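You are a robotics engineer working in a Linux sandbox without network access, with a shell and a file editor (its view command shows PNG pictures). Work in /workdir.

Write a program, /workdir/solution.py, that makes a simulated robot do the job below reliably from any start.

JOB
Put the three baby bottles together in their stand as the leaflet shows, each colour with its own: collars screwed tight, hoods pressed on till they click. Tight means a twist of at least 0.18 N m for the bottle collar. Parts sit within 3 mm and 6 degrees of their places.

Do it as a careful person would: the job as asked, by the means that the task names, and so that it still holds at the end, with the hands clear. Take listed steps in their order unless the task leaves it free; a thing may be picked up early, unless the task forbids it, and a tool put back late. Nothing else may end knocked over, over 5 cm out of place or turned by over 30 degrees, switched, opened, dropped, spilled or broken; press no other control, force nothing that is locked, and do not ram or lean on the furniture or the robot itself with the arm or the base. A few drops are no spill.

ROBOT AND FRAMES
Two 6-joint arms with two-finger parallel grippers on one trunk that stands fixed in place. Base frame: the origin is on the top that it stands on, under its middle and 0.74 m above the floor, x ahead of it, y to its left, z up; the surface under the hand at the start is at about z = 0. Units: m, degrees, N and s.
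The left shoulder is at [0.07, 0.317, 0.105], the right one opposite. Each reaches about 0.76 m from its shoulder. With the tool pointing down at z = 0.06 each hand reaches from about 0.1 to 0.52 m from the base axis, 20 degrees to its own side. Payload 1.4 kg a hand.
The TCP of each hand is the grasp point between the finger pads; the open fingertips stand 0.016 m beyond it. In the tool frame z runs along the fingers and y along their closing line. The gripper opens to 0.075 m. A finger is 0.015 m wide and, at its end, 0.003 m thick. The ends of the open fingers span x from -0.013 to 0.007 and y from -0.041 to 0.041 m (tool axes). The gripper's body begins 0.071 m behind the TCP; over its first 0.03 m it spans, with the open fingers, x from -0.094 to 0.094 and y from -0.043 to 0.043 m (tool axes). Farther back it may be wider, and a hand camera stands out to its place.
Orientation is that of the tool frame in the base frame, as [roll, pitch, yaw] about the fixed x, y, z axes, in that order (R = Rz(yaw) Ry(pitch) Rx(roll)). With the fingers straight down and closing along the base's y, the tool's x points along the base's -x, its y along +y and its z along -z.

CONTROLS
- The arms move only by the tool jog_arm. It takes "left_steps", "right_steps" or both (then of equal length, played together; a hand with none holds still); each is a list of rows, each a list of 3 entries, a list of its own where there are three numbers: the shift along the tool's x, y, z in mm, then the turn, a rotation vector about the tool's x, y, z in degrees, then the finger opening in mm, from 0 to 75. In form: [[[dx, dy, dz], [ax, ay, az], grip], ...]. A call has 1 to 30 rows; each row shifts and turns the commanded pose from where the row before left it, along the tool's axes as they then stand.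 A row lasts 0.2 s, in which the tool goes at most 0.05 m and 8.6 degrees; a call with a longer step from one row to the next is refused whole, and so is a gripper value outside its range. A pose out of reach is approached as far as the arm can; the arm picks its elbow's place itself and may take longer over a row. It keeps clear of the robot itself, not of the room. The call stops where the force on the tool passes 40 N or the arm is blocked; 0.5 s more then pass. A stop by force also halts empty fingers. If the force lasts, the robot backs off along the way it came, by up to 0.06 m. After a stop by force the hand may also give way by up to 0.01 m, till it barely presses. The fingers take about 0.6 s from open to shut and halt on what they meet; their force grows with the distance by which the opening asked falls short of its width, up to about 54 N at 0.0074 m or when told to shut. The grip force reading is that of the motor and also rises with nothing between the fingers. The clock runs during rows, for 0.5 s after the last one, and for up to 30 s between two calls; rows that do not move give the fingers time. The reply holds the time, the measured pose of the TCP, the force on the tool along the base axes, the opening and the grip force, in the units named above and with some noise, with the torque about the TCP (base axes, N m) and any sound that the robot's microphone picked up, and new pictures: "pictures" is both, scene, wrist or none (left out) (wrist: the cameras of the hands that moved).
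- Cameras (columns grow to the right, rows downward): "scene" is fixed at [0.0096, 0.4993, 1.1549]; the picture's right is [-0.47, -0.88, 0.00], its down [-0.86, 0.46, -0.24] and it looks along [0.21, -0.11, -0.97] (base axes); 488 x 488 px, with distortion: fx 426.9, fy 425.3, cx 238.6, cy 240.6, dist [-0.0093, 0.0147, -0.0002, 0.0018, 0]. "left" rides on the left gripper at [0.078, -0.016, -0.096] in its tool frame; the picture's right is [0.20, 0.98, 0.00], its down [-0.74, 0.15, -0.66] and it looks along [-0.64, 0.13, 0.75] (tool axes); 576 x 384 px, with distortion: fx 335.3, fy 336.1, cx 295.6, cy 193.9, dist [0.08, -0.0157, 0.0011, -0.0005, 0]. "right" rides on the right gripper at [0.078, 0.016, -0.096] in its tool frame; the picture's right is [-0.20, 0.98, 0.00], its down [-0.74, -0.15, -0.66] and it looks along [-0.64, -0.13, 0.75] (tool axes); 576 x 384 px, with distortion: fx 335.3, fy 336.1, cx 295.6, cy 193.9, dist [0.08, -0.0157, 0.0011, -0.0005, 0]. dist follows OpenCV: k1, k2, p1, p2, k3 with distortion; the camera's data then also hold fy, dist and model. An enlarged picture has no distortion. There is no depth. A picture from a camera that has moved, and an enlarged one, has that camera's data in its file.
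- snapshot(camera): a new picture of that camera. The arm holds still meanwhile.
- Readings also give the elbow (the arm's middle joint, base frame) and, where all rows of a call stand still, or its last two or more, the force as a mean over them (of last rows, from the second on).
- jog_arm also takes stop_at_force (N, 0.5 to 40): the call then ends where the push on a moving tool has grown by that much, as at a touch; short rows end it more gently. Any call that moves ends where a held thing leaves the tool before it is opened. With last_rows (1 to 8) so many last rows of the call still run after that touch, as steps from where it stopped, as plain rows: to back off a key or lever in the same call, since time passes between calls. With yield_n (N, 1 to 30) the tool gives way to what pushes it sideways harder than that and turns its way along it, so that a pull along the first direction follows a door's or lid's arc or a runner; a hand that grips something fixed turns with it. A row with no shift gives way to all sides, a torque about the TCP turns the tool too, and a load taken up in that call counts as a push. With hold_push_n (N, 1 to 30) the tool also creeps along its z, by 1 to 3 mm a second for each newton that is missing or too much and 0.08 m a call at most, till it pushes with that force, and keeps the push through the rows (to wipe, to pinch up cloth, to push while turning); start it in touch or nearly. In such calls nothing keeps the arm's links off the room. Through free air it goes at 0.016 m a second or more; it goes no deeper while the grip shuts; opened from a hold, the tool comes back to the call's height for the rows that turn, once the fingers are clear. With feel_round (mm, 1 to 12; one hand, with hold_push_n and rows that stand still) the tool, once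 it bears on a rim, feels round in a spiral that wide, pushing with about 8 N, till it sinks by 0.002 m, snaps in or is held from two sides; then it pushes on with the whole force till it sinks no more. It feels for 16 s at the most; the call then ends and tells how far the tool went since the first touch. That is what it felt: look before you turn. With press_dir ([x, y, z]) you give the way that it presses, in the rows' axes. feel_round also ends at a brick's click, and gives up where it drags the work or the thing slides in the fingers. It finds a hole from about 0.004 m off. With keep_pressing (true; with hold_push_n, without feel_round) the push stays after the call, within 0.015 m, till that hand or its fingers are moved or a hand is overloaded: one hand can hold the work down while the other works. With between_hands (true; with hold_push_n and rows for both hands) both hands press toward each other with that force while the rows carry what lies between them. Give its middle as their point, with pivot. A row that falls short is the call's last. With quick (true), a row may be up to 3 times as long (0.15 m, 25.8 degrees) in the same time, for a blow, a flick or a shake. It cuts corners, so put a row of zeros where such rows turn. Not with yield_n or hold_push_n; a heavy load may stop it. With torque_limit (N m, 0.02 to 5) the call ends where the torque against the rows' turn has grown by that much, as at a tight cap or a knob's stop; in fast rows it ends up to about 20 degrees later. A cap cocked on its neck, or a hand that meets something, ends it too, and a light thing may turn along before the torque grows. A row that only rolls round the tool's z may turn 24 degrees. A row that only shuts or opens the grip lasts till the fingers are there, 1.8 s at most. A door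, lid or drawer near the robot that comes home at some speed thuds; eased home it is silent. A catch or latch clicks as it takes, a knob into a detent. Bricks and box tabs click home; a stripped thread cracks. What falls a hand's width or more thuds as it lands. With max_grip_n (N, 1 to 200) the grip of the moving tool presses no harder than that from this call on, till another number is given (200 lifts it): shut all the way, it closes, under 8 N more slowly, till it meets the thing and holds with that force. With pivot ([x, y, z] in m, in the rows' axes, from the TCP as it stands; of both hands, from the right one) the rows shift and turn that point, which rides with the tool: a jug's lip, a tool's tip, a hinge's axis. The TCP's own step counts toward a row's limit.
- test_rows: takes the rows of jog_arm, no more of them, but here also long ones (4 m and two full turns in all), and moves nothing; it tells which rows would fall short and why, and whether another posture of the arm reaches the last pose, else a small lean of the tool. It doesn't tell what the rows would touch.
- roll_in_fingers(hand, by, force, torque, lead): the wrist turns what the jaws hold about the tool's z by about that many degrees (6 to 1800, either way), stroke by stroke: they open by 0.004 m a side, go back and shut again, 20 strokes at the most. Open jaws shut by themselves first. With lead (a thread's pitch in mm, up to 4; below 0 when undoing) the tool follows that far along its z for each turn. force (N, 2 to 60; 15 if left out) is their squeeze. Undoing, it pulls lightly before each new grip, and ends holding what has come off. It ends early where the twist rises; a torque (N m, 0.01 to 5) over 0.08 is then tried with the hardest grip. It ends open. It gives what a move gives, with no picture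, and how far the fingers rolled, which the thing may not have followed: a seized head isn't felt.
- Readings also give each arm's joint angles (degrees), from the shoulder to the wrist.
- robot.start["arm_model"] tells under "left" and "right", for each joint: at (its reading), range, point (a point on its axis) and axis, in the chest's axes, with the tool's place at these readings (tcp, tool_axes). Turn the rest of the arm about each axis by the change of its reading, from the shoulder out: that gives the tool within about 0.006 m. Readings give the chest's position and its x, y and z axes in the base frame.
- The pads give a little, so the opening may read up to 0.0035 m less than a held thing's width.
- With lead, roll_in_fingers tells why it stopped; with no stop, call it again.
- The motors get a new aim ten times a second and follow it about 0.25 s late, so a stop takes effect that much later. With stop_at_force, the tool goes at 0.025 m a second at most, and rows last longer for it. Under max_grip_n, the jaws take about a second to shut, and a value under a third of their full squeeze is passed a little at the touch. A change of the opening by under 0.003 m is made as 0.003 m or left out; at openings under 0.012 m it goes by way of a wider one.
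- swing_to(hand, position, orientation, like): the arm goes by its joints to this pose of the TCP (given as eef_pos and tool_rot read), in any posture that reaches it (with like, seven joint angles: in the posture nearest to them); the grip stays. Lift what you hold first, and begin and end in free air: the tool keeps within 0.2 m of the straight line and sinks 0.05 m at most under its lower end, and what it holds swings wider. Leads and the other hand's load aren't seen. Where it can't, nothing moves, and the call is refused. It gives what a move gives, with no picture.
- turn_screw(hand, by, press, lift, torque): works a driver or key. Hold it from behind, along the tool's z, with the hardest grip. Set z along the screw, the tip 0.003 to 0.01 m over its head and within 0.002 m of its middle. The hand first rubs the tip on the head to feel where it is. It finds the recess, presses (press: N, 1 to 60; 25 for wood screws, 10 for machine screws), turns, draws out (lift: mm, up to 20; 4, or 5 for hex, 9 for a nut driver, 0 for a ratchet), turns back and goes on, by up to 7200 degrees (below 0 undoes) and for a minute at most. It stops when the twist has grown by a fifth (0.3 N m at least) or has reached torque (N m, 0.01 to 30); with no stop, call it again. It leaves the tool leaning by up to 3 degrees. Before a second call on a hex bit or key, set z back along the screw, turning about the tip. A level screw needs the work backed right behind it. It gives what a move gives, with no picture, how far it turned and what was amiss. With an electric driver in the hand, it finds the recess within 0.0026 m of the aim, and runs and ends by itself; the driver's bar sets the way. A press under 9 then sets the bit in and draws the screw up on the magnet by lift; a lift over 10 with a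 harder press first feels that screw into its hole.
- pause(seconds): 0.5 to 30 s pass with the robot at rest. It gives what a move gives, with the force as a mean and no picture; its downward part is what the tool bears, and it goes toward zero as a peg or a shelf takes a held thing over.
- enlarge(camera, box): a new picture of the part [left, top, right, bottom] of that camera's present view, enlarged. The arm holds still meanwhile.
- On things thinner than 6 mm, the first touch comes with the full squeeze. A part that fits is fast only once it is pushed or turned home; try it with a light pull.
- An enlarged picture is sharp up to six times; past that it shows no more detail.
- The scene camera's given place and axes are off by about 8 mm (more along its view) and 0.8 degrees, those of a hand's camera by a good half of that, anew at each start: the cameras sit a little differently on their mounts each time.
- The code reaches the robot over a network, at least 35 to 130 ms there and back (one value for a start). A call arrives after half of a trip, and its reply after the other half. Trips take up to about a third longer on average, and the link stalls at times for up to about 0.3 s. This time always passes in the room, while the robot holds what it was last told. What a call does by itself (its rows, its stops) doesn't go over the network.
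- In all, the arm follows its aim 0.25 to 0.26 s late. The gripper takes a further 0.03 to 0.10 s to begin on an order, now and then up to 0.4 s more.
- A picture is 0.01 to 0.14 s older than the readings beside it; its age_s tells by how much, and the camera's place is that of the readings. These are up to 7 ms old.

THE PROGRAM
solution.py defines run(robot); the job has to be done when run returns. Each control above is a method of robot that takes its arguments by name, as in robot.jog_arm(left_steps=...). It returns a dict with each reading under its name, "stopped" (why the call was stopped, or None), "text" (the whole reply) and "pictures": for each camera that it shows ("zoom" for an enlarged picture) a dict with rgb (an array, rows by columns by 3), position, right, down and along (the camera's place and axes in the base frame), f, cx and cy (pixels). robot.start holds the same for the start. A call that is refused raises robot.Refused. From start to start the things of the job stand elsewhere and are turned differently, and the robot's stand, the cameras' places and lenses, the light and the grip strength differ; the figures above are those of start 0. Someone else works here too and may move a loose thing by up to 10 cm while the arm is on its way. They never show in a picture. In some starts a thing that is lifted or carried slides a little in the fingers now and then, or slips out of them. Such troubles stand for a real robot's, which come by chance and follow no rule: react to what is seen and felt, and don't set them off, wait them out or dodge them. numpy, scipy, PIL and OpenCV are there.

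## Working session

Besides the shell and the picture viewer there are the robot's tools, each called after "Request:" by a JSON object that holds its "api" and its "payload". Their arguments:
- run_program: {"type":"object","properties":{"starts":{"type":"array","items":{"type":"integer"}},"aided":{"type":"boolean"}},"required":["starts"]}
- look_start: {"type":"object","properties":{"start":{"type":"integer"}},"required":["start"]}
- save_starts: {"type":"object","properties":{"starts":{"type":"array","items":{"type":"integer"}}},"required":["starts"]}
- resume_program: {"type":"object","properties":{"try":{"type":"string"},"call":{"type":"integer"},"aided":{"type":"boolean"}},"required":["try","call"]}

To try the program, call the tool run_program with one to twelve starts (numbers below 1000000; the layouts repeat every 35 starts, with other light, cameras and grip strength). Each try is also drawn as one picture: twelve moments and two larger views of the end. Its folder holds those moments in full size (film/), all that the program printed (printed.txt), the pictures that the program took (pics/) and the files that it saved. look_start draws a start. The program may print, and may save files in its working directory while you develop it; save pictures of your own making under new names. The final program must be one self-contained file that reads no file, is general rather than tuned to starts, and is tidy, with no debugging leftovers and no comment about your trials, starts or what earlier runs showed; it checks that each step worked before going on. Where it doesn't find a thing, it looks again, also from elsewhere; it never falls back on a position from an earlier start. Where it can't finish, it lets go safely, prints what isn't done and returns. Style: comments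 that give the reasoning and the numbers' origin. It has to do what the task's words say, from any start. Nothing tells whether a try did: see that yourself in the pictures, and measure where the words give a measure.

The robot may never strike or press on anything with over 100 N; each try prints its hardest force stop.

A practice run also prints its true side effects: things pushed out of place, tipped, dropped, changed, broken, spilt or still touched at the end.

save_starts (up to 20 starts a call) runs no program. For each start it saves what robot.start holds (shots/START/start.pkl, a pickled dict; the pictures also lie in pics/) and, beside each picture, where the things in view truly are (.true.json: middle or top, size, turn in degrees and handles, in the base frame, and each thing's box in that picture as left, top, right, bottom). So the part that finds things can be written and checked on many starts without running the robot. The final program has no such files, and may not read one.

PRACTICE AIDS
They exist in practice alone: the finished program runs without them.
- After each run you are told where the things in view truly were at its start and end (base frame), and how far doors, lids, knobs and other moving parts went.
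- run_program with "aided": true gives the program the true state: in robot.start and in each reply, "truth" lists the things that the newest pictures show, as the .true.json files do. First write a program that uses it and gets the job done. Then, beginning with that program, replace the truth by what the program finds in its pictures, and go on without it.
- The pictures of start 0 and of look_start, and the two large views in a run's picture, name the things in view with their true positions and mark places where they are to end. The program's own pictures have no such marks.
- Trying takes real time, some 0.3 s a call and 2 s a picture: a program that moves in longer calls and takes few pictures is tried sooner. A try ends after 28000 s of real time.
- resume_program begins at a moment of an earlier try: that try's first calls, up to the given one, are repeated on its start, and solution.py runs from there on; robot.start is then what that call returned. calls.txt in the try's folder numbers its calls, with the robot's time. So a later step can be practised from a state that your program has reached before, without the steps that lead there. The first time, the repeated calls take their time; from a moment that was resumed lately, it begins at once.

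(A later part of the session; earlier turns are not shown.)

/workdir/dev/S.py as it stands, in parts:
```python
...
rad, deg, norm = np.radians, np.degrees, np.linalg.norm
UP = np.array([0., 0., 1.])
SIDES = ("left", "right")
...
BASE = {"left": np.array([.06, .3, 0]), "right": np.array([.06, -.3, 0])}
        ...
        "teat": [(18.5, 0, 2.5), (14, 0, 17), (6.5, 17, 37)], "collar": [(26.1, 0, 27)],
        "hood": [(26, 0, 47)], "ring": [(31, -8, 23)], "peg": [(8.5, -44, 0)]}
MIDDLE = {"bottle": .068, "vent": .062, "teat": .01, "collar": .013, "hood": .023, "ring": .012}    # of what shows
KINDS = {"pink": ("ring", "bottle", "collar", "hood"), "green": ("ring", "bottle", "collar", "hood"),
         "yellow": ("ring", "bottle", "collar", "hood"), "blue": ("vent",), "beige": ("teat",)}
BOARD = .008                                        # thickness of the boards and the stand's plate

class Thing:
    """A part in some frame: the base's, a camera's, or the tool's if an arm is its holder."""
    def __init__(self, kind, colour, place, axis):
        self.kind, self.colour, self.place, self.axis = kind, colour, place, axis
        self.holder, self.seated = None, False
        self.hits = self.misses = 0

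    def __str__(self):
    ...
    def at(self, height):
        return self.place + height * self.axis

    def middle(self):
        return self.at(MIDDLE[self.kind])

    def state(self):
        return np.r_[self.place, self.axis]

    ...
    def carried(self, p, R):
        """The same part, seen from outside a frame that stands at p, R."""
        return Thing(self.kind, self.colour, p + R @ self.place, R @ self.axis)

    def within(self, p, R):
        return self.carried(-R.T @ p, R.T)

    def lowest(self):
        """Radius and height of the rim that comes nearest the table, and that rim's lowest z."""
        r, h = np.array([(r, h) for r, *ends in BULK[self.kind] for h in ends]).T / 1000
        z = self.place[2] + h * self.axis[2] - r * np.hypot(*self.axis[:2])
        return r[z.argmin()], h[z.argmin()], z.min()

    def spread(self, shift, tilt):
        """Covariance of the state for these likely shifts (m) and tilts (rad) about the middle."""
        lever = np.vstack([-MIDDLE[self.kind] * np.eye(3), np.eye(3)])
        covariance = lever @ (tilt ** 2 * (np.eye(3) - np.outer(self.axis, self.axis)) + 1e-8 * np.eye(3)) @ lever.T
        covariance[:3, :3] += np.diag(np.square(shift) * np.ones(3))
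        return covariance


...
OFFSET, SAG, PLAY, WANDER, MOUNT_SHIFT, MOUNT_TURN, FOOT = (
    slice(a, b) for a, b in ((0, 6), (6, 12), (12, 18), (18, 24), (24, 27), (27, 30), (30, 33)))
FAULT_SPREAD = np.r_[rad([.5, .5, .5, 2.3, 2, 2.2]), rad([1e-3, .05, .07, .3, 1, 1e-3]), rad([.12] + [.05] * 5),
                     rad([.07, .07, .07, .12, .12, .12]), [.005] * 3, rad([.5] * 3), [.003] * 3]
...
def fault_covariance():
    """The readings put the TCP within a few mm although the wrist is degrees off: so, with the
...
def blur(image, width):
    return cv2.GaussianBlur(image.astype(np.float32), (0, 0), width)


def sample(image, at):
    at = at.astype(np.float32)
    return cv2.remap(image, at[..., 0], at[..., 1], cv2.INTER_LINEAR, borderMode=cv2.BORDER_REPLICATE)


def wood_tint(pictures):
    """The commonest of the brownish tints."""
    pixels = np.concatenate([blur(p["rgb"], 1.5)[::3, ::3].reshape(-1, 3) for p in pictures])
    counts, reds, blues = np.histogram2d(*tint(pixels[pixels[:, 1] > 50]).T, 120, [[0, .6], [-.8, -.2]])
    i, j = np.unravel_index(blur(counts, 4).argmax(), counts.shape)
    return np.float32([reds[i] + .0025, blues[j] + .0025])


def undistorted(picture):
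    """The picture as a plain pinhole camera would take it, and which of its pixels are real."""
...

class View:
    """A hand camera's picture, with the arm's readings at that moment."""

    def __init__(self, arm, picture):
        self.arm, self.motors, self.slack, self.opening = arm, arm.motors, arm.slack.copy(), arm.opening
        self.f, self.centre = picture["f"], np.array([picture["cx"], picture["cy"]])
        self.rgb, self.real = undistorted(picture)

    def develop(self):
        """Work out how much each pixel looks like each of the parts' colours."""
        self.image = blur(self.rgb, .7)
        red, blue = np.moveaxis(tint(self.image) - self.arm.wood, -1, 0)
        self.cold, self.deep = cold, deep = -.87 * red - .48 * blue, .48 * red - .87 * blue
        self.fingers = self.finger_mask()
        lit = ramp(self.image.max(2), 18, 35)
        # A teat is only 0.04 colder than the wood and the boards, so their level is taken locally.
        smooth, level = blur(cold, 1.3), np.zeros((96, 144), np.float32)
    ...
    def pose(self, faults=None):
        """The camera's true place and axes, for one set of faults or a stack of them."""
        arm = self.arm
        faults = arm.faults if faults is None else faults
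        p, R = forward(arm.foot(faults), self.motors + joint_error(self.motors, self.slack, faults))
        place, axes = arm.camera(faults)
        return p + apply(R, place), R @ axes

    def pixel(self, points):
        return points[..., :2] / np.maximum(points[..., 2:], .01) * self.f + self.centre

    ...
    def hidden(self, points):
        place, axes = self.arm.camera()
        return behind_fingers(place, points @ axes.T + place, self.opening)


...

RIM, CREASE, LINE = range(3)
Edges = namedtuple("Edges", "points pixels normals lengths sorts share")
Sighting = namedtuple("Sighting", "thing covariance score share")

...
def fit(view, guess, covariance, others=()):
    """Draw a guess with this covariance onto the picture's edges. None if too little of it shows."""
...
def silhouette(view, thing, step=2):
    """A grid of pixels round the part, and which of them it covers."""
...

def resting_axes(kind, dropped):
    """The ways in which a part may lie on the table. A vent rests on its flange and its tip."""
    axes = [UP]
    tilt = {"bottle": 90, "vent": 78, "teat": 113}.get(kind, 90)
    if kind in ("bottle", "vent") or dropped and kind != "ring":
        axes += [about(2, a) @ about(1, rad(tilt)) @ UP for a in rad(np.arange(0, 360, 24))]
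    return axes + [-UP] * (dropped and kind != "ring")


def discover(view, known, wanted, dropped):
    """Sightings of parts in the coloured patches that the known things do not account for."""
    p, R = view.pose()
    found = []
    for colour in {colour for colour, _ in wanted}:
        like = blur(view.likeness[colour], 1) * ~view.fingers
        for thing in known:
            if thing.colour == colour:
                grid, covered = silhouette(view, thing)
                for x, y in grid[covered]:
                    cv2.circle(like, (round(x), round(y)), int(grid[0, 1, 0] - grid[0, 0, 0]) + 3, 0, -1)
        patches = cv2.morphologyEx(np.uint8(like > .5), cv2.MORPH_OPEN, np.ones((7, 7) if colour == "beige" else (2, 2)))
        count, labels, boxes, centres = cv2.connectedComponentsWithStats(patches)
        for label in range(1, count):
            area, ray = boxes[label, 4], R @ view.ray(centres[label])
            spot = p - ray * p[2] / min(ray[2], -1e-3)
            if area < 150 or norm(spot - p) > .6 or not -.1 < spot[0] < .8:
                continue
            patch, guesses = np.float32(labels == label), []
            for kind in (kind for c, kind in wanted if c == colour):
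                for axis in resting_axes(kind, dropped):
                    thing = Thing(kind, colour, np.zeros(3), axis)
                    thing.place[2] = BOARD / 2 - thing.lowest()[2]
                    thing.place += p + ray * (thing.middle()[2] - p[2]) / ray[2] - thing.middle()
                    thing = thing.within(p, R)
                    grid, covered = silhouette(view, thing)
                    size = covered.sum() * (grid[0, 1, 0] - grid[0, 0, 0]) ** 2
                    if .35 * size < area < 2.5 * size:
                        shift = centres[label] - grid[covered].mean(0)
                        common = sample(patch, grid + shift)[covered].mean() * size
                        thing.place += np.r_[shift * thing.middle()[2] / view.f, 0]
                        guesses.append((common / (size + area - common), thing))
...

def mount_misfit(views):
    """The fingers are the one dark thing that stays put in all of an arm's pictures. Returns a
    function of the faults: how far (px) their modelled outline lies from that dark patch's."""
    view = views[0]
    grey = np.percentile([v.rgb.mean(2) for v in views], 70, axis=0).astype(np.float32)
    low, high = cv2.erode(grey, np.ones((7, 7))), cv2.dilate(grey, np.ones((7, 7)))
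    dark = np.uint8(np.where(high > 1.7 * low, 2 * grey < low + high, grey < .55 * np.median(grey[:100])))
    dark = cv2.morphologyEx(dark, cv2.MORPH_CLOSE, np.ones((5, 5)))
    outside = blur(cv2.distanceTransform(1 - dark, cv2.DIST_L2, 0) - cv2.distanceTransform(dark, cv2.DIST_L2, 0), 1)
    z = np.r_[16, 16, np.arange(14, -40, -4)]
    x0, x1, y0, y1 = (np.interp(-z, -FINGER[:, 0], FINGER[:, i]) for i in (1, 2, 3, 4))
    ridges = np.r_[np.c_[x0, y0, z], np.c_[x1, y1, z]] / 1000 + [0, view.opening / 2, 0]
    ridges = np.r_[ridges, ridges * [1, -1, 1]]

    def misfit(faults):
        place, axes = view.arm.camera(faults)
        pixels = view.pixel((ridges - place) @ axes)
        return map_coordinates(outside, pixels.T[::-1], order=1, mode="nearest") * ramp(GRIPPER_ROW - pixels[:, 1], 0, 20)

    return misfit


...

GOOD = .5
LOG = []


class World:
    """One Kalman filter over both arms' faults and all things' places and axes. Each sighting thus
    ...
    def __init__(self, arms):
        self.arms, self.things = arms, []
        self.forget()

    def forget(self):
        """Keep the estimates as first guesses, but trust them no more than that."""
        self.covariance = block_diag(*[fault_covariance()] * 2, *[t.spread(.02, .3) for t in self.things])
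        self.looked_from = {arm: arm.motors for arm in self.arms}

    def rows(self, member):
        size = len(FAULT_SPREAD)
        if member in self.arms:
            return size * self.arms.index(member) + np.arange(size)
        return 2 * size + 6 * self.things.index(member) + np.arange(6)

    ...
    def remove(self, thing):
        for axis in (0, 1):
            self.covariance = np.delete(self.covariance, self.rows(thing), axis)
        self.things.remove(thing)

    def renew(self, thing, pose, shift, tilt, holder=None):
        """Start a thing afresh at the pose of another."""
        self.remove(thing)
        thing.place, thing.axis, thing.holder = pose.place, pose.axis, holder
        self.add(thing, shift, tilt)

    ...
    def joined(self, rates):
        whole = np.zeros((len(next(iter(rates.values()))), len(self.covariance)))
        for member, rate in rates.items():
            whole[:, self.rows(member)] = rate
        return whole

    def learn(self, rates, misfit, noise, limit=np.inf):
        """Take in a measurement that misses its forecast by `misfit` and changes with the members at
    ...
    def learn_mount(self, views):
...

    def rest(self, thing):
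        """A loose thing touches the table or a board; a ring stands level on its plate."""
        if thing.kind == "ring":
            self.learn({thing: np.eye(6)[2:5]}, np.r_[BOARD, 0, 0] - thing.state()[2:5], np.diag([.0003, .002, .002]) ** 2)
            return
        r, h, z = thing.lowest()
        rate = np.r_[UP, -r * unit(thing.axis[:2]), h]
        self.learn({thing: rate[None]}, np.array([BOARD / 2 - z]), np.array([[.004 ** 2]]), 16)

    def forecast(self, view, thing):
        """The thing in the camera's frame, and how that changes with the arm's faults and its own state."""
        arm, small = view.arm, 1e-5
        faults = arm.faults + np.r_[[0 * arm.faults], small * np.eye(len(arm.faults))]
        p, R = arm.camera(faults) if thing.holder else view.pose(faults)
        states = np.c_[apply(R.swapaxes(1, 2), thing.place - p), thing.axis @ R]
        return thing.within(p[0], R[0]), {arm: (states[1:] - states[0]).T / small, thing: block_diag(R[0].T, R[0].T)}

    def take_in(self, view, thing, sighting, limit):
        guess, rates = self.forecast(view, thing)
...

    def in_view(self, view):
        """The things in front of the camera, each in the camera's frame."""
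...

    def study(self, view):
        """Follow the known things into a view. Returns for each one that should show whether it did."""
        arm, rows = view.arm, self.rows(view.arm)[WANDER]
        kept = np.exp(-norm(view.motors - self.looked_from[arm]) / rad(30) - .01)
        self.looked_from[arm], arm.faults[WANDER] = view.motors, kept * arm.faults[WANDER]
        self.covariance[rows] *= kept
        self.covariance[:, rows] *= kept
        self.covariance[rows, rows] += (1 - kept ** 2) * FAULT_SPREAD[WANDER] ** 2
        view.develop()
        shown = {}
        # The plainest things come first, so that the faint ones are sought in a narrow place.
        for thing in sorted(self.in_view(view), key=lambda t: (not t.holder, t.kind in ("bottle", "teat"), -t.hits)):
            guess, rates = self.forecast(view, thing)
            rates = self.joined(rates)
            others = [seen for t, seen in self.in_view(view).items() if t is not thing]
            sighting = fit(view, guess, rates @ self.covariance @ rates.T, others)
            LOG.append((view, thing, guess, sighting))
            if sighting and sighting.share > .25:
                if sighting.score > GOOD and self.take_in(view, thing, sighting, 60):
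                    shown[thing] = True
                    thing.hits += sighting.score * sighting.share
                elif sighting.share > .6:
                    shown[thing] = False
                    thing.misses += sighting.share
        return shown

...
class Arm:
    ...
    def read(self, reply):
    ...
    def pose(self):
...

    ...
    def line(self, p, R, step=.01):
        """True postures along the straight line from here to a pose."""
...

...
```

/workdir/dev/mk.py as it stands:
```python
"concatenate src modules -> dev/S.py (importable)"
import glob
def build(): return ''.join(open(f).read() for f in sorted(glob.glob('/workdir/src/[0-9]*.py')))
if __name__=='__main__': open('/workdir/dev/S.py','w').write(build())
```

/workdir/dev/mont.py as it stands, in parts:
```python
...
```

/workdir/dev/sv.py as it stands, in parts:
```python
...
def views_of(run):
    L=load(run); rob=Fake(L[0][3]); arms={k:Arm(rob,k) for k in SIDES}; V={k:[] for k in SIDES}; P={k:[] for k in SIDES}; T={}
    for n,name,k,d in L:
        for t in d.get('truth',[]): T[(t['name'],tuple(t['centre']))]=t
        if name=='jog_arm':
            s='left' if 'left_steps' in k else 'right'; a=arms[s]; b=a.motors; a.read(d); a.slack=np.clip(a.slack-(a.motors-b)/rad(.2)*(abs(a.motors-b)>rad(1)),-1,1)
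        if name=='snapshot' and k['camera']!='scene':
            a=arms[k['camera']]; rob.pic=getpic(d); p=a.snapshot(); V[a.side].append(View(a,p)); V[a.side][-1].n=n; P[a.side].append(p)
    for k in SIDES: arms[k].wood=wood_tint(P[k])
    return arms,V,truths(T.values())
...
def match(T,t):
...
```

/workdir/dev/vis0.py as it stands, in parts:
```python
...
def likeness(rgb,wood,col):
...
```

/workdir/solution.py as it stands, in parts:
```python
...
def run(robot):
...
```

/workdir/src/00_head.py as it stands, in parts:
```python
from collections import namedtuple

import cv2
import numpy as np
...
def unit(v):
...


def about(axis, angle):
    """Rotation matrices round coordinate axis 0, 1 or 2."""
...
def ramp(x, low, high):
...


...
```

```bash
cd /workdir; cat > dev/ed.py <<'E'
def sub(f,a,b,n=1):
    f='/workdir/src/'+[x for x in __import__('os').listdir('/workdir/src') if x.startswith(str(f))][0]
    s=open(f).read(); assert a in s,(f,a); assert n==0 or s.count(a)==1,(f,a,s.count(a)); open(f,'w').write(s.replace(a,b))
def between(f,a,b,new):
    f='/workdir/src/'+[x for x in __import__('os').listdir('/workdir/src') if x.startswith(str(f))][0]
    s=open(f).read(); i=s.index(a); j=s.index(b,i) if b else len(s); open(f,'w').write(s[:i]+new+s[j:])
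E
python3 - <<'E'
import sys; sys.path.insert(0,'dev')
from ed import *
sub(15,'''        self.hits = self.misses = 0
''','''        self.credit = 0                             # grows with each sighting, drops with each miss
        self.best = 0                               # its best score in any picture
        self.sense = 0                              # evidence that a lying bottle is this way round
        self.rested = False                         # whether the filter knows that it touches the table
''')
sub(15,''', "peg": [(8.5, -44, 0)]}''','}')
sub(15,'''BOARD = .008 ''','''PEG_TOP, PEG_RADIUS = .044, .0085
BOARD = .008 ''')
sub(15,'''    def lowest(self):''','''    def reversed(self):
        return Thing(self.kind, self.colour, self.at(2 * MIDDLE[self.kind]), -self.axis)

    def lowest(self):''')
sub(15,'"bottle": .068,','"bottle": .0687,')
sub(20,'''class View:
    """A hand camera's picture, with the arm's readings at that moment."""
''','''class View:
    """A hand camera's picture, with the arm's readings at that moment."""
''')
sub(20,'''        self.rgb, self.real = undistorted(picture)

    def develop(self):
        """Work out how much each pixel looks like each of the parts' colours."""
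''','''        self.rgb, self.real = undistorted(picture)

    def developed(self):
        """A copy that also tells how much each pixel looks like each of the parts' colours."""
        view = copy(self)
        view.develop()
        return view

    def develop(self):
''')
sub('00','from collections import namedtuple\n','from collections import namedtuple\nfrom copy import copy\n')
sub(20,'''    pixels = np.concatenate([blur(p["rgb"], 1.5)[::3, ::3].reshape(-1, 3) for p in pictures])''','''    pixels = np.concatenate([blur(view.rgb, 1.5)[::3, ::3].reshape(-1, 3) for view in views])''')
sub(20,'def wood_tint(pictures)','def wood_tint(views)')
between(20,'def resting_axes','def mount_misfit','''def resting_axes(kind, dropped):
    """The ways in which a part may lie about: upright, with one side up on a board's edge, or on
    its side. A vent then rests on flange and tip, a teat on flange and nipple."""
    ways = [(0, 1)] + [(18, 6)] * (kind in ("teat", "collar", "hood"))
    if kind in ("bottle", "vent") or dropped and kind != "ring":
        ways.append(({"vent": 78, "teat": 113}.get(kind, 90), 16))
    if dropped and kind in ("vent", "collar", "hood"):
        ways.append((180, 1))
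    return [about(2, 2 * np.pi * i / count) @ about(1, rad(tilt)) @ UP for tilt, count in ways for i in range(count)]


def overlap(view, thing, patch, centre=None):
    """Common share of a patch and a part's silhouette; given the patch's centre, the part is
    first moved onto it."""
    grid, covered = silhouette(view, thing)
    size, area = covered.sum() * (grid[0, 1, 0] - grid[0, 0, 0]) ** 2, patch.sum()
    if not .35 * size < area < 2.5 * size:
        return 0
    if centre is not None:
        shift = centre - grid[covered].mean(0)
        grid, thing.place = grid + shift, thing.place + np.r_[shift * thing.middle()[2] / view.f, 0]
    common = sample(patch, grid)[covered].mean() * size
    return common / (size + area - common)


def discover(view, known, wanted, dropped):
    """Sightings of parts in the coloured patches that the known things do not account for."""
    p, R = view.pose()
    found = []
    for colour in sorted({colour for colour, _ in wanted}):
        like = blur(view.likeness[colour], 1) * ~view.fingers
        for thing in known:
            if thing.colour == colour:
                grid, covered = silhouette(view, thing)
                for x, y in grid[covered]:
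                    cv2.circle(like, (round(x), round(y)), int(grid[0, 1, 0] - grid[0, 0, 0]) + 3, 0, -1)
        # Streaks in the wood are as pale as a teat, but narrow.
        patches = cv2.morphologyEx(np.uint8(like > .5), cv2.MORPH_OPEN, np.ones((7, 7) if colour == "beige" else (2, 2)))
        count, labels, boxes, centres = cv2.connectedComponentsWithStats(patches)
        for label in range(1, count):
            ray = R @ view.ray(centres[label])
            spot = p - ray * p[2] / min(ray[2], -1e-3)
            if boxes[label, cv2.CC_STAT_AREA] < 150 or norm(spot - p) > .6 or not -.1 < spot[0] < .8:
                continue
            patch, sightings = np.float32(labels == label), []
            for kind in KINDS[colour]:
                guesses = []
                for axis in resting_axes(kind, (colour, kind) in dropped):
                    thing = Thing(kind, colour, np.zeros(3), axis)
                    thing.place[2] = BOARD / 2 - thing.lowest()[2]
                    thing.place += p + ray * (thing.middle()[2] - p[2]) / ray[2] - thing.middle()
                    thing = thing.within(p, R)
                    guesses.append((overlap(view, thing, patch, centres[label]) + .1 * (axis[2] > .99), thing))
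                for common, thing in sorted(guesses, key=lambda guess: -guess[0])[:4]:
                    sighting = common > .35 and fit(view, thing, thing.spread(np.array([.003, .003, .012]), rad(8)), known)
                    if sighting and sighting.share > .6:
                        sightings.append((sighting.score * np.sqrt(overlap(view, sighting.thing, patch)), sighting))
            merit, sighting = max(sightings, key=lambda pair: pair[0], default=(0, None))
            if merit > GOOD and (colour, sighting.thing.kind) in wanted:
                found.append(sighting)
    return found


''')
sub(20,'''RIM, CREASE, LINE = range(3)
''','''RIM, CREASE, LINE = range(3)
GOOD = .5                                           # share of edges that must match; true fits get 0.7 to 1
''')
sub(30,'''GOOD = .5
LOG = []
''','''SURE = 1.2                                          # credit that no single picture can give
''')
between(30,'        self.forget()\n','    def rows','''        self.covariance = block_diag(fault_covariance(), fault_covariance())
        self.looked_from = {arm: arm.motors for arm in arms}
        self.last_seen = {}                         # where each sort of part last went missing
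        self.dropped = set()                        # the sorts that may lie any way up

''')
sub(30,'''    def renew(self, thing, pose, shift, tilt, holder=None):
        """Start a thing afresh at the pose of another."""
        self.remove(thing)
        thing.place, thing.axis, thing.holder = pose.place, pose.axis, holder
''','''    def lose(self, thing):
        if thing.rested or thing.holder:
            self.last_seen[thing.colour, thing.kind] = thing.holder.pose()[0] if thing.holder else thing.place
        self.remove(thing)

    def renew(self, thing, pose, shift, tilt, holder=None):
        """Start a thing afresh at the pose of another."""
        self.remove(thing)
        thing.place, thing.axis, thing.holder = pose.place, pose.axis, holder
''')
between(30,'    def rest(','    def forecast','''    def rest(self, thing):
        """A loose thing touches the table or a board; a ring stands level on its plate."""
        thing.rested = True
        if thing.kind == "ring":
            self.learn({thing: np.eye(6)[2:5]}, np.r_[BOARD, 0, 0] - thing.state()[2:5], np.diag([.0003, .002, .002]) ** 2, 60)
            return
        r, h, z = thing.lowest()
        rate = np.r_[UP, -r * unit(thing.axis[:2]), h]
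        self.learn({thing: rate[None]}, np.array([BOARD / 2 - z]), np.array([[.004 ** 2]]), 16)

    def tie(self, thing, base, height, shift, tilt):
        """The thing sits on the other's axis at this height, within a shift and a tilt."""
        rate = np.eye(6) + height * np.eye(6, k=3)
        self.learn({thing: np.eye(6), base: -rate}, rate @ base.state() - thing.state(),
                   np.diag(np.r_[shift, tilt, tilt, 1] ** 2))

''')
between(30,'    def study(',None,'''    def drift(self, view):
        """What was learnt of the wander fades over some 30 degrees of the joints' way."""
        arm, rows = view.arm, self.rows(view.arm)[WANDER]
        kept = np.exp(-norm(view.motors - self.looked_from[arm]) / rad(30) - .01)
        self.looked_from[arm], arm.faults[WANDER] = view.motors, kept * arm.faults[WANDER]
        self.covariance[rows] *= kept
        self.covariance[:, rows] *= kept
        self.covariance[rows, rows] += (1 - kept ** 2) * FAULT_SPREAD[WANDER] ** 2

    def track(self, view, thing):
        """Follow a known thing into a view: its score, 0 if it is missing, None if it is hidden."""
        guess, rates = self.forecast(view, thing)
        rates = self.joined(rates)
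        others = [seen for t, seen in self.in_view(view).items() if t is not thing]
        sighting = fit(view, guess, rates @ self.covariance @ rates.T, others)
        if not sighting or sighting.share < .25:
            return None
        if sighting.score < GOOD or not self.take_in(view, thing, sighting, 60):
            if sighting.share < .6:
                return None
            thing.credit -= SURE * sighting.share
            return 0
        thing.credit = min(thing.credit + sighting.score * sighting.share, 1.9 * SURE)
        thing.best = max(thing.best, sighting.score * min(sighting.share + .2, 1))
        if thing.kind == "bottle" and not thing.holder and thing.axis[2] < .5:
            # Its coloured band is the same both ways round; only the measuring lines tell.
            twin = fit(view, sighting.thing.reversed(), sighting.covariance * 1e-6, others)
            thing.sense += (sighting.score - twin.score) * sighting.share if twin else 0
            if thing.sense < 0:
                thing.sense *= -1
                self.renew(thing, thing.reversed(), .003, rad(4))
        return sighting.score

    def missing(self):
        """The sorts of part of which not all are known for sure."""
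        sure = [(t.colour, t.kind) for t in self.things if t.credit > SURE or t.seated or t.holder]
        return {(colour, kind) for colour in KINDS for kind in KINDS[colour]
                if sure.count((colour, kind)) < (3 if kind in ("vent", "teat") else 1)}

    def study(self, view, covered=()):
        """Bring everything up to date from a view; returns what `track` said of each thing."""
        self.drift(view)
        # The plainest things come first, so that the faint ones are sought in a narrow place.
        order = sorted(self.in_view(view), key=lambda t: (not t.holder, t.kind in ("bottle", "teat"), -t.credit))
        shown = {thing: self.track(view, thing) for thing in order if thing not in covered}
        # A loose thing that fits poorly may be of another kind, or tilted: it is sought anew.
        poor = [t for t, score in shown.items() if score is not None and not (t.seated or t.holder)
                and score < .8 and t.best < .9]
        wanted = self.missing() | {(t.colour, kind) for t in poor for kind in KINDS[t.colour]}
        known = [seen for t, seen in self.in_view(view).items() if t not in poor and shown.get(t) != 0 or t.seated or t.holder]
        for sighting in discover(view, known, wanted, self.dropped):
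            thing = sighting.thing.carried(*view.pose())
            rivals = [t for t in self.things if not t.holder and t.colour == thing.colour
                      and norm(t.middle() - thing.middle()) < .028]
            if all(not t.seated and (shown.get(t) == 0 or sighting.score > max(shown.get(t) or 0, t.best - .05) + .06)
                   for t in rivals):
                for rival in rivals:
                    self.remove(rival)
                self.add(thing, .1, 1)
                self.take_in(view, thing, sighting, np.inf)
                thing.credit = thing.best = sighting.score * sighting.share
        for thing in [t for t in self.things if not (t.seated or t.holder)]:
            if thing.credit < .1:
                self.lose(thing)
            elif thing.credit > SURE and not thing.rested:
                self.rest(thing)
        return shown


class Table:
    """What the pictures show of the top itself: where it is bare wood, and where the pegs'
    black holes are. Both are averaged over all views, on a grid of 3 mm."""

    def __init__(self):
        self.cells = np.stack(np.meshgrid(np.arange(0, .7, .003), np.arange(-.9, .92, .003), indexing="ij"), -1)
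        self.sums, self.counts = np.zeros((2, 2) + self.cells.shape[:2], np.float32)

    def add(self, view):
        p, R = view.pose()
        grey = view.image.mean(2)
        wood = (abs(view.cold) < .07) & (abs(view.deep) < .22)
        around = cv2.medianBlur(grey.astype(np.uint8), 25)
        hole = ramp(1 - grey / (around + 5.), .45, .65) * (blur(wood, 6) < .5)
        for layer, (z, image) in enumerate(((0, wood), (PEG_TOP, hole))):
            points = (self.cells - p[:2]) @ R[:2] + (z - p[2]) * R[2]
            pixels = view.pixel(points)
            usable = sample(np.float32(~view.fingers), pixels) * (norm(points, axis=-1) < .5)
            self.sums[layer] += usable * sample(np.float32(image), pixels)
            self.counts[layer] += usable

    def bare(self):
        return self.sums[0] > .55 * self.counts[0] + .3

    def pegs(self, things):
        """The three blackest spots at the pegs' height, apart from collars and the robot."""
        black = blur(self.sums[1] / (self.counts[1] + 1), 1)
        for place, reach in ([(t.place, .045) for t in things if t.kind == "collar"]
                             + [(foot, .11) for foot in (*BASE.values(), 0 * UP)]):
            black[norm(self.cells - place[:2], axis=-1) < reach] = 0
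        pegs = []
        while len(pegs) < 3 and black.max() > .12:
            pegs.append(self.cells.reshape(-1, 2)[black.argmax()])
            black[norm(self.cells - pegs[-1], axis=-1) < .04] = 0
        return pegs

    def leaflet_foot(self, middle):
        """Behind the stand, the bare wood ends where the leaflet begins."""
        band = abs(self.cells[0, :, 1] - middle) < .17
        return self.cells[self.bare()[:, band].mean(1) > .2, 0, 0].max(initial=0)

    def spots(self, radius):
        """Places 3 cm apart with bare wood all round."""
        clearing = .003 * cv2.distanceTransform(np.uint8(self.bare()), cv2.DIST_L2, 0)
        return self.cells[::10, ::10][clearing[::10, ::10] > radius]
''')
E
python3 dev/mk.py; cd dev; sed -i 's/wood_tint(P\[k\])/wood_tint(V[k])/' sv.py; cat > t.py <<'E'
from sv import *
from multiprocessing import Pool
def one(run):
    arms,V,T=views_of(run); W=World(list(arms.values())); t0=time.time(); tb=Table()
    for k in SIDES: W.learn_mount(V[k])
    for v in V['left']+V['right']: W.study(v.developed())
    for v in V['left']+V['right']: tb.add(v.developed())
    txt=f'{run[-4:]} {time.time()-t0:.0f}s '; good=set(); E=[]
    for t in W.things:
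        e,a=match(T,t)
        if norm(e)<.008 and abs(a)<7: good.add(t); E.append(e*1000); txt+=f'{t.kind[0]}{t.best*10:.0f}'+('?' if t.credit<SURE else '')+(f'({t.sense:.2f})' if t.sense else '')+' '
        else: txt+=f'[{t} {t.credit:.1f}/{t.best:.2f} {norm(e)*1000:.0f} {a:.0f}] '
    y=np.mean([t.place[1] for t in W.things if t.kind=='ring']); pegs=tb.pegs(W.things)
    im=np.dstack([tb.bare()*120+40*(tb.counts[0]>.5),tb.bare()*120,np.clip(tb.sums[1]/(tb.counts[1]+1)*600,0,255)]).astype(np.uint8)
    px=lambda c:(int((c[1]+.9)/.003),int(c[0]/.003))
    for p in pegs: cv2.circle(im,px(p),7,(0,255,0),1)
    for p in tb.spots(.06): cv2.circle(im,px(p),1,(255,255,255),-1)
    for t in W.things: cv2.circle(im,px(t.middle()),5,(255,0,255),1)
    x=tb.leaflet_foot(y); cv2.line(im,px((x,y-.21)),px((x,y+.21)),(0,255,255))
    cv2.imwrite(f'/workdir/v/t{run[-4:]}.png',im[::-1,::-1])
    return txt+f'n={len(good)} sd {np.std(E,0).round(1)} foot {x:.3f} pegs {len(pegs)}'
for txt in Pool(2).imap(one,sorted(glob.glob('/workdir/runs/017_*'))): print(txt)
E
rm -f ../v/*.png; python3 t.py; cd ..; python3 dev/mont.py v/a.png 3 0.9 v/t1*.png
```

```text
1015 12s t9 v10 t9 t9 v9 r9 r9 r9 c9 c9 h9 v10 b7? [green bottle 1.2/0.77 24 3] h9 c9 h9 n=16 sd [1.3 1.  2.3] foot 0.666 pegs 3
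1016 19s b9(0.25) t9 t9 v10 b9 v10 b9 t9 v10 [green collar 0.7/0.68 1100 1] r9 r9 h9 c9 h9 c9 h9 c9 n=17 sd [1.2 0.7 1.8] foot 0.621 pegs 3
1017 14s t9 v9 b8(0.24) b10(0.24) t9 v10 v10 r9 r9 r9 h9 c9 h9 h9 c9 b8? c8 n=17 sd [1.8 1.4 2.2] foot 0.699 pegs 3
1018 13s t8 v9 t9 r9 r9 r9 c8 c9 b7 t8 b8 v6? h9 v7? h9 c6? h7? n=17 sd [2.4 1.2 2.8] foot 0.639 pegs 3
1019 13s [beige teat 1.3/0.82 12 14] [beige teat 0.7/0.68 8 17] t9 v9 v9 r8 c8 r8 r9 c8 h8 [beige teat 2.3/0.93 5 21] v8 h9 h9 [green bottle 0.6/0.62 9 -2] c10 [green ring 0.7/0.75 33 2] n=13 sd [0.9 1.  1.7] foot 0.654 pegs 3
1020 18s v9? v10 t9 b9 r9 r9 v10 b9 [green collar 0.6/0.60 1219 -3] t9 r8 b9 t9 h9 h9 h9 c8 c9 c9 n=18 sd [0.9 0.7 1.3] foot 0.660 pegs 3
1021 11s t9 [blue vent 1.8/0.90 5 -10] t9 t9 v10 b9 c9 r9 r9 c9 h9 h9 c9 v9 b9 b9 r9 h9 n=17 sd [2.6 1.1 2. ] foot 0.669 pegs 3
1022 13s t8 b8 t9 t9 v9 v10 r9 r9 c9 h9 c8 r9 h8 c9 v10 b9 b9(0.16) h8 [green ring 0.7/0.74 31 2] n=18 sd [1.3 0.7 1.9] foot 0.699 pegs 3
1023 12s t8? v9 b9(0.25) v10 v9 r9 r9 c9 c10 h9 h9 h9 t9 b9 b8 t9 r9 c8 [beige teat 0.6/0.63 201 12] n=18 sd [1.1 0.7 1.8] foot 0.699 pegs 3
1024 18s t9 b10(0.17) t9 b10 v9 v10 r8 r9 c9 v9 b9 t9 h9 h9 h9 c7 r8 c8 n=18 sd [0.7 1.  2.1] foot 0.639 pegs 3
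1025 17s b8 t9 t9 v10 v7 r9 r8 c9 c9 t9 b9 v9 b7 c9 h9 h9 r9 h8 n=18 sd [2.6 1.1 2.1] foot 0.699 pegs 3
1026 17s v9 b8 t9 v9 v9 b9 r8 r9 h9 c9 r9 c9 b9 c8 h9 h9 t8? [beige teat 0.6/0.62 525 12] n=17 sd [0.8 1.  1.4] foot 0.642 pegs 3
```

View /workdir/v/a.png

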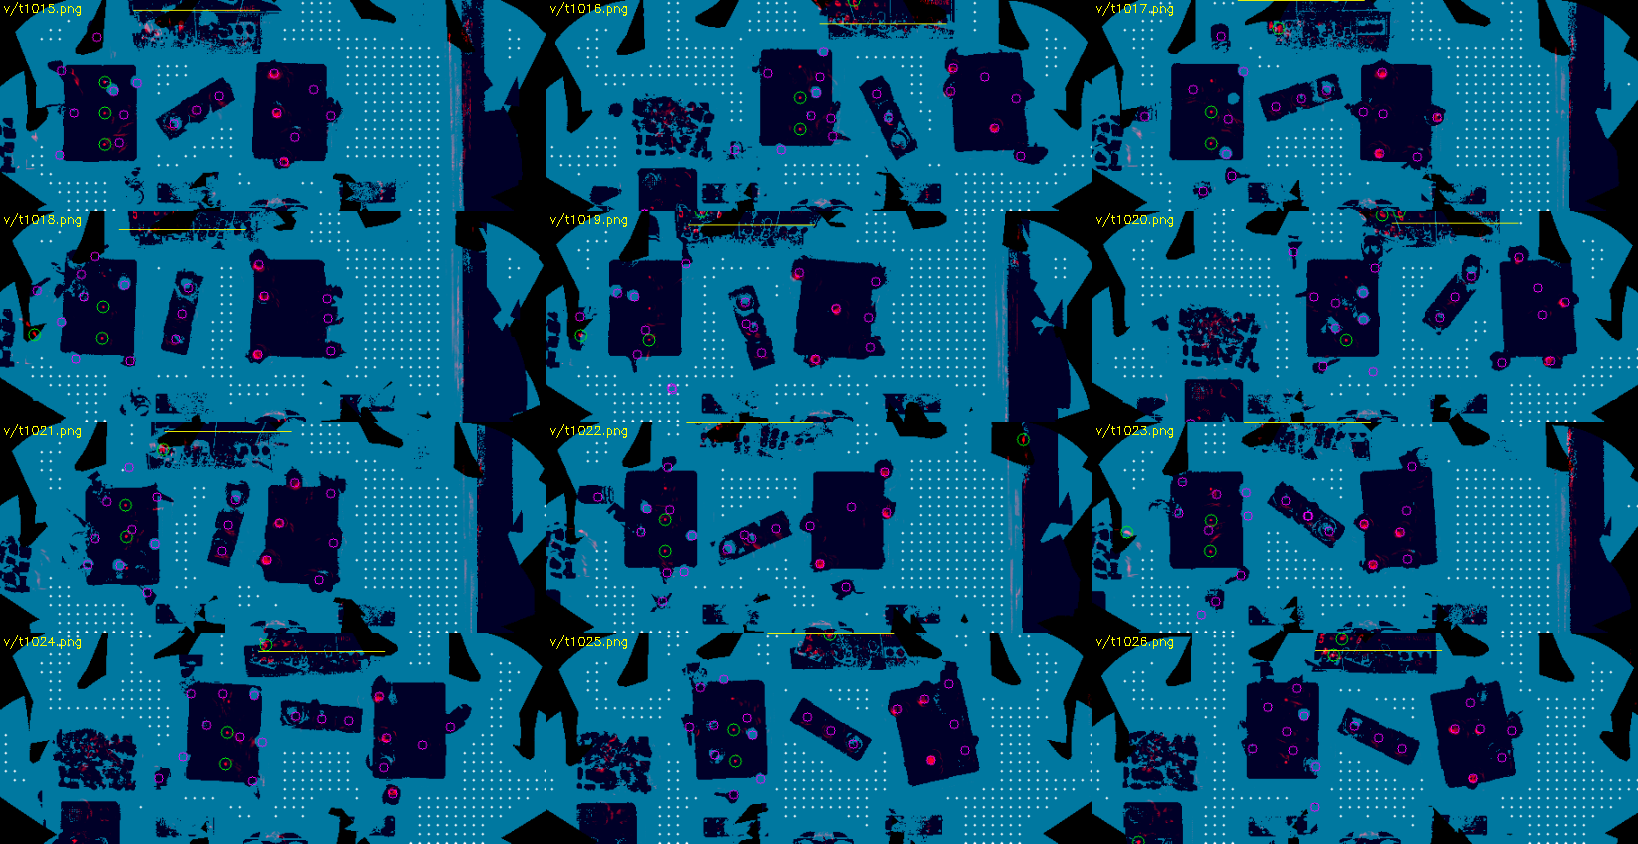

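```bash
cd /workdir/dev; cat > t2.py <<'E'
from sv import *
from multiprocessing import Pool
def one(run):
    arms,V,T=views_of(run); W=World(list(arms.values())); tb=Table()
    for k in SIDES: W.learn_mount(V[k])
    for v in V['left']+V['right']: W.study(v.developed())
    y=np.mean([t[1][1] for t in T if t[0]=='ring']); D={'wood':[],'leaf':[]}; VV=[]
    for v in V['left']+V['right']: v=v.developed(); tb.add(v); VV.append((v,v.cold,v.deep,v.fingers)); del v.likeness,v.image
    c=tb.cells; M=dict(wood=(.003*cv2.distanceTransform(np.uint8(tb.bare()),cv2.DIST_L2,0)>.04)&(c[...,0]<.5)&(c[...,1]>-.6),leaf=(c[...,0]>.59)&(c[...,0]<.64)&(abs(c[...,1]-y)<.18))
    for v,cold,deep,fi in VV:
        p,R=v.pose(); pts=(c-p[:2])@R[:2]-p[2]*R[2]; px=v.pixel(pts); ok=(sample(np.float32(~fi),px)>.9)&(norm(pts,axis=-1)<.5)
        for k in M: D[k].append(np.c_[sample(cold,px)[ok&M[k]],sample(deep,px)[ok&M[k]]])
    txt=run[-4:]
    for k in M: A=np.concatenate(D[k]); txt+=f' {k} deep {np.percentile(A[:,1],[2,10,50,90] if k=="wood" else [10,50,75,90])}'
    black=blur(tb.sums[1]/(tb.counts[1]+1),1); black[(abs(c[...,1]-y-.29)>.08)|(c[...,0]>.52)|(c[...,0]<.18)]=0; P=[]
    for i in range(4): P.append((*(c.reshape(-1,2)[black.argmax()]-[0,y]),black.max())); black[norm(c-[0,y]-P[-1][:2],axis=-1)<.04]=0
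    return txt+' '+' '.join(f'({1000*a:.0f},{1000*b:.0f}:{v:.2f})' for a,b,v in sorted(P[:3])+P[3:])
for txt in Pool(2).imap(one,sorted(glob.glob('/workdir/runs/017_*'))): print(txt)
E
python3 t2.py
```

```text
1015 wood deep [-0.07 -0.05  0.02  0.12] leaf deep [-0.23 -0.18 -0.12 -0.02] (219,303:0.48) (324,303:0.43) (426,303:0.42) (204,243:0.14)
1016 wood deep [-0.17 -0.15 -0.01  0.08] leaf deep [-0.23 -0.2  -0.16 -0.09] (270,293:0.51) (375,293:0.39) (477,293:0.31) (399,260:0.10)
1017 wood deep [-0.07 -0.05  0.02  0.12] leaf deep [-0.23 -0.16 -0.09  0.07] (222,297:0.46) (327,297:0.51) (432,297:0.39) (300,216:0.10)
1018 wood deep [-0.08 -0.05  0.01  0.11] leaf deep [-0.23 -0.19 -0.14 -0.07] (276,265:0.42) (381,262:0.35) (483,256:0.12) (357,229:0.05)
1019 wood deep [-0.07 -0.05  0.01  0.11] leaf deep [-0.22 -0.21 -0.16 -0.07] (270,348:0.36) (375,348:0.31) (480,345:0.20) (216,354:0.18)
1020 wood deep [-0.17 -0.14 -0.01  0.07] leaf deep [-0.22 -0.19 -0.15 -0.06] (270,361:0.55) (375,361:0.21) (480,361:0.29) (438,322:0.06)
1021 wood deep [-0.07 -0.05  0.02  0.13] leaf deep [-0.22 -0.16 -0.08  0.05] (213,334:0.33) (318,337:0.46) (423,340:0.36) (411,232:0.28)
1022 wood deep [-0.07 -0.04  0.01  0.1 ] leaf deep [-0.21 -0.19 -0.14 -0.07] (270,287:0.44) (375,287:0.41) (480,287:0.31) (228,290:0.11)
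1023 wood deep [-0.07 -0.05  0.01  0.11] leaf deep [-0.23 -0.2  -0.16 -0.1 ] (267,323:0.43) (372,323:0.39) (477,320:0.35) (315,305:0.21)
1024 wood deep [-0.12 -0.07 -0.01  0.07] leaf deep [-0.24 -0.21 -0.14 -0.03] (264,320:0.43) (369,314:0.40) (471,308:0.34) (336,227:0.21)
1025 wood deep [-0.08 -0.06 -0.    0.08] leaf deep [-0.24 -0.2  -0.14  0.03] (273,315:0.35) (378,321:0.40) (483,324:0.30) (408,234:0.11)
1026 wood deep [-0.11 -0.07 -0.01  0.06] leaf deep [-0.25 -0.22 -0.17 -0.09] (270,305:0.37) (465,266:0.15) (477,305:0.31) (363,275:0.08)
```

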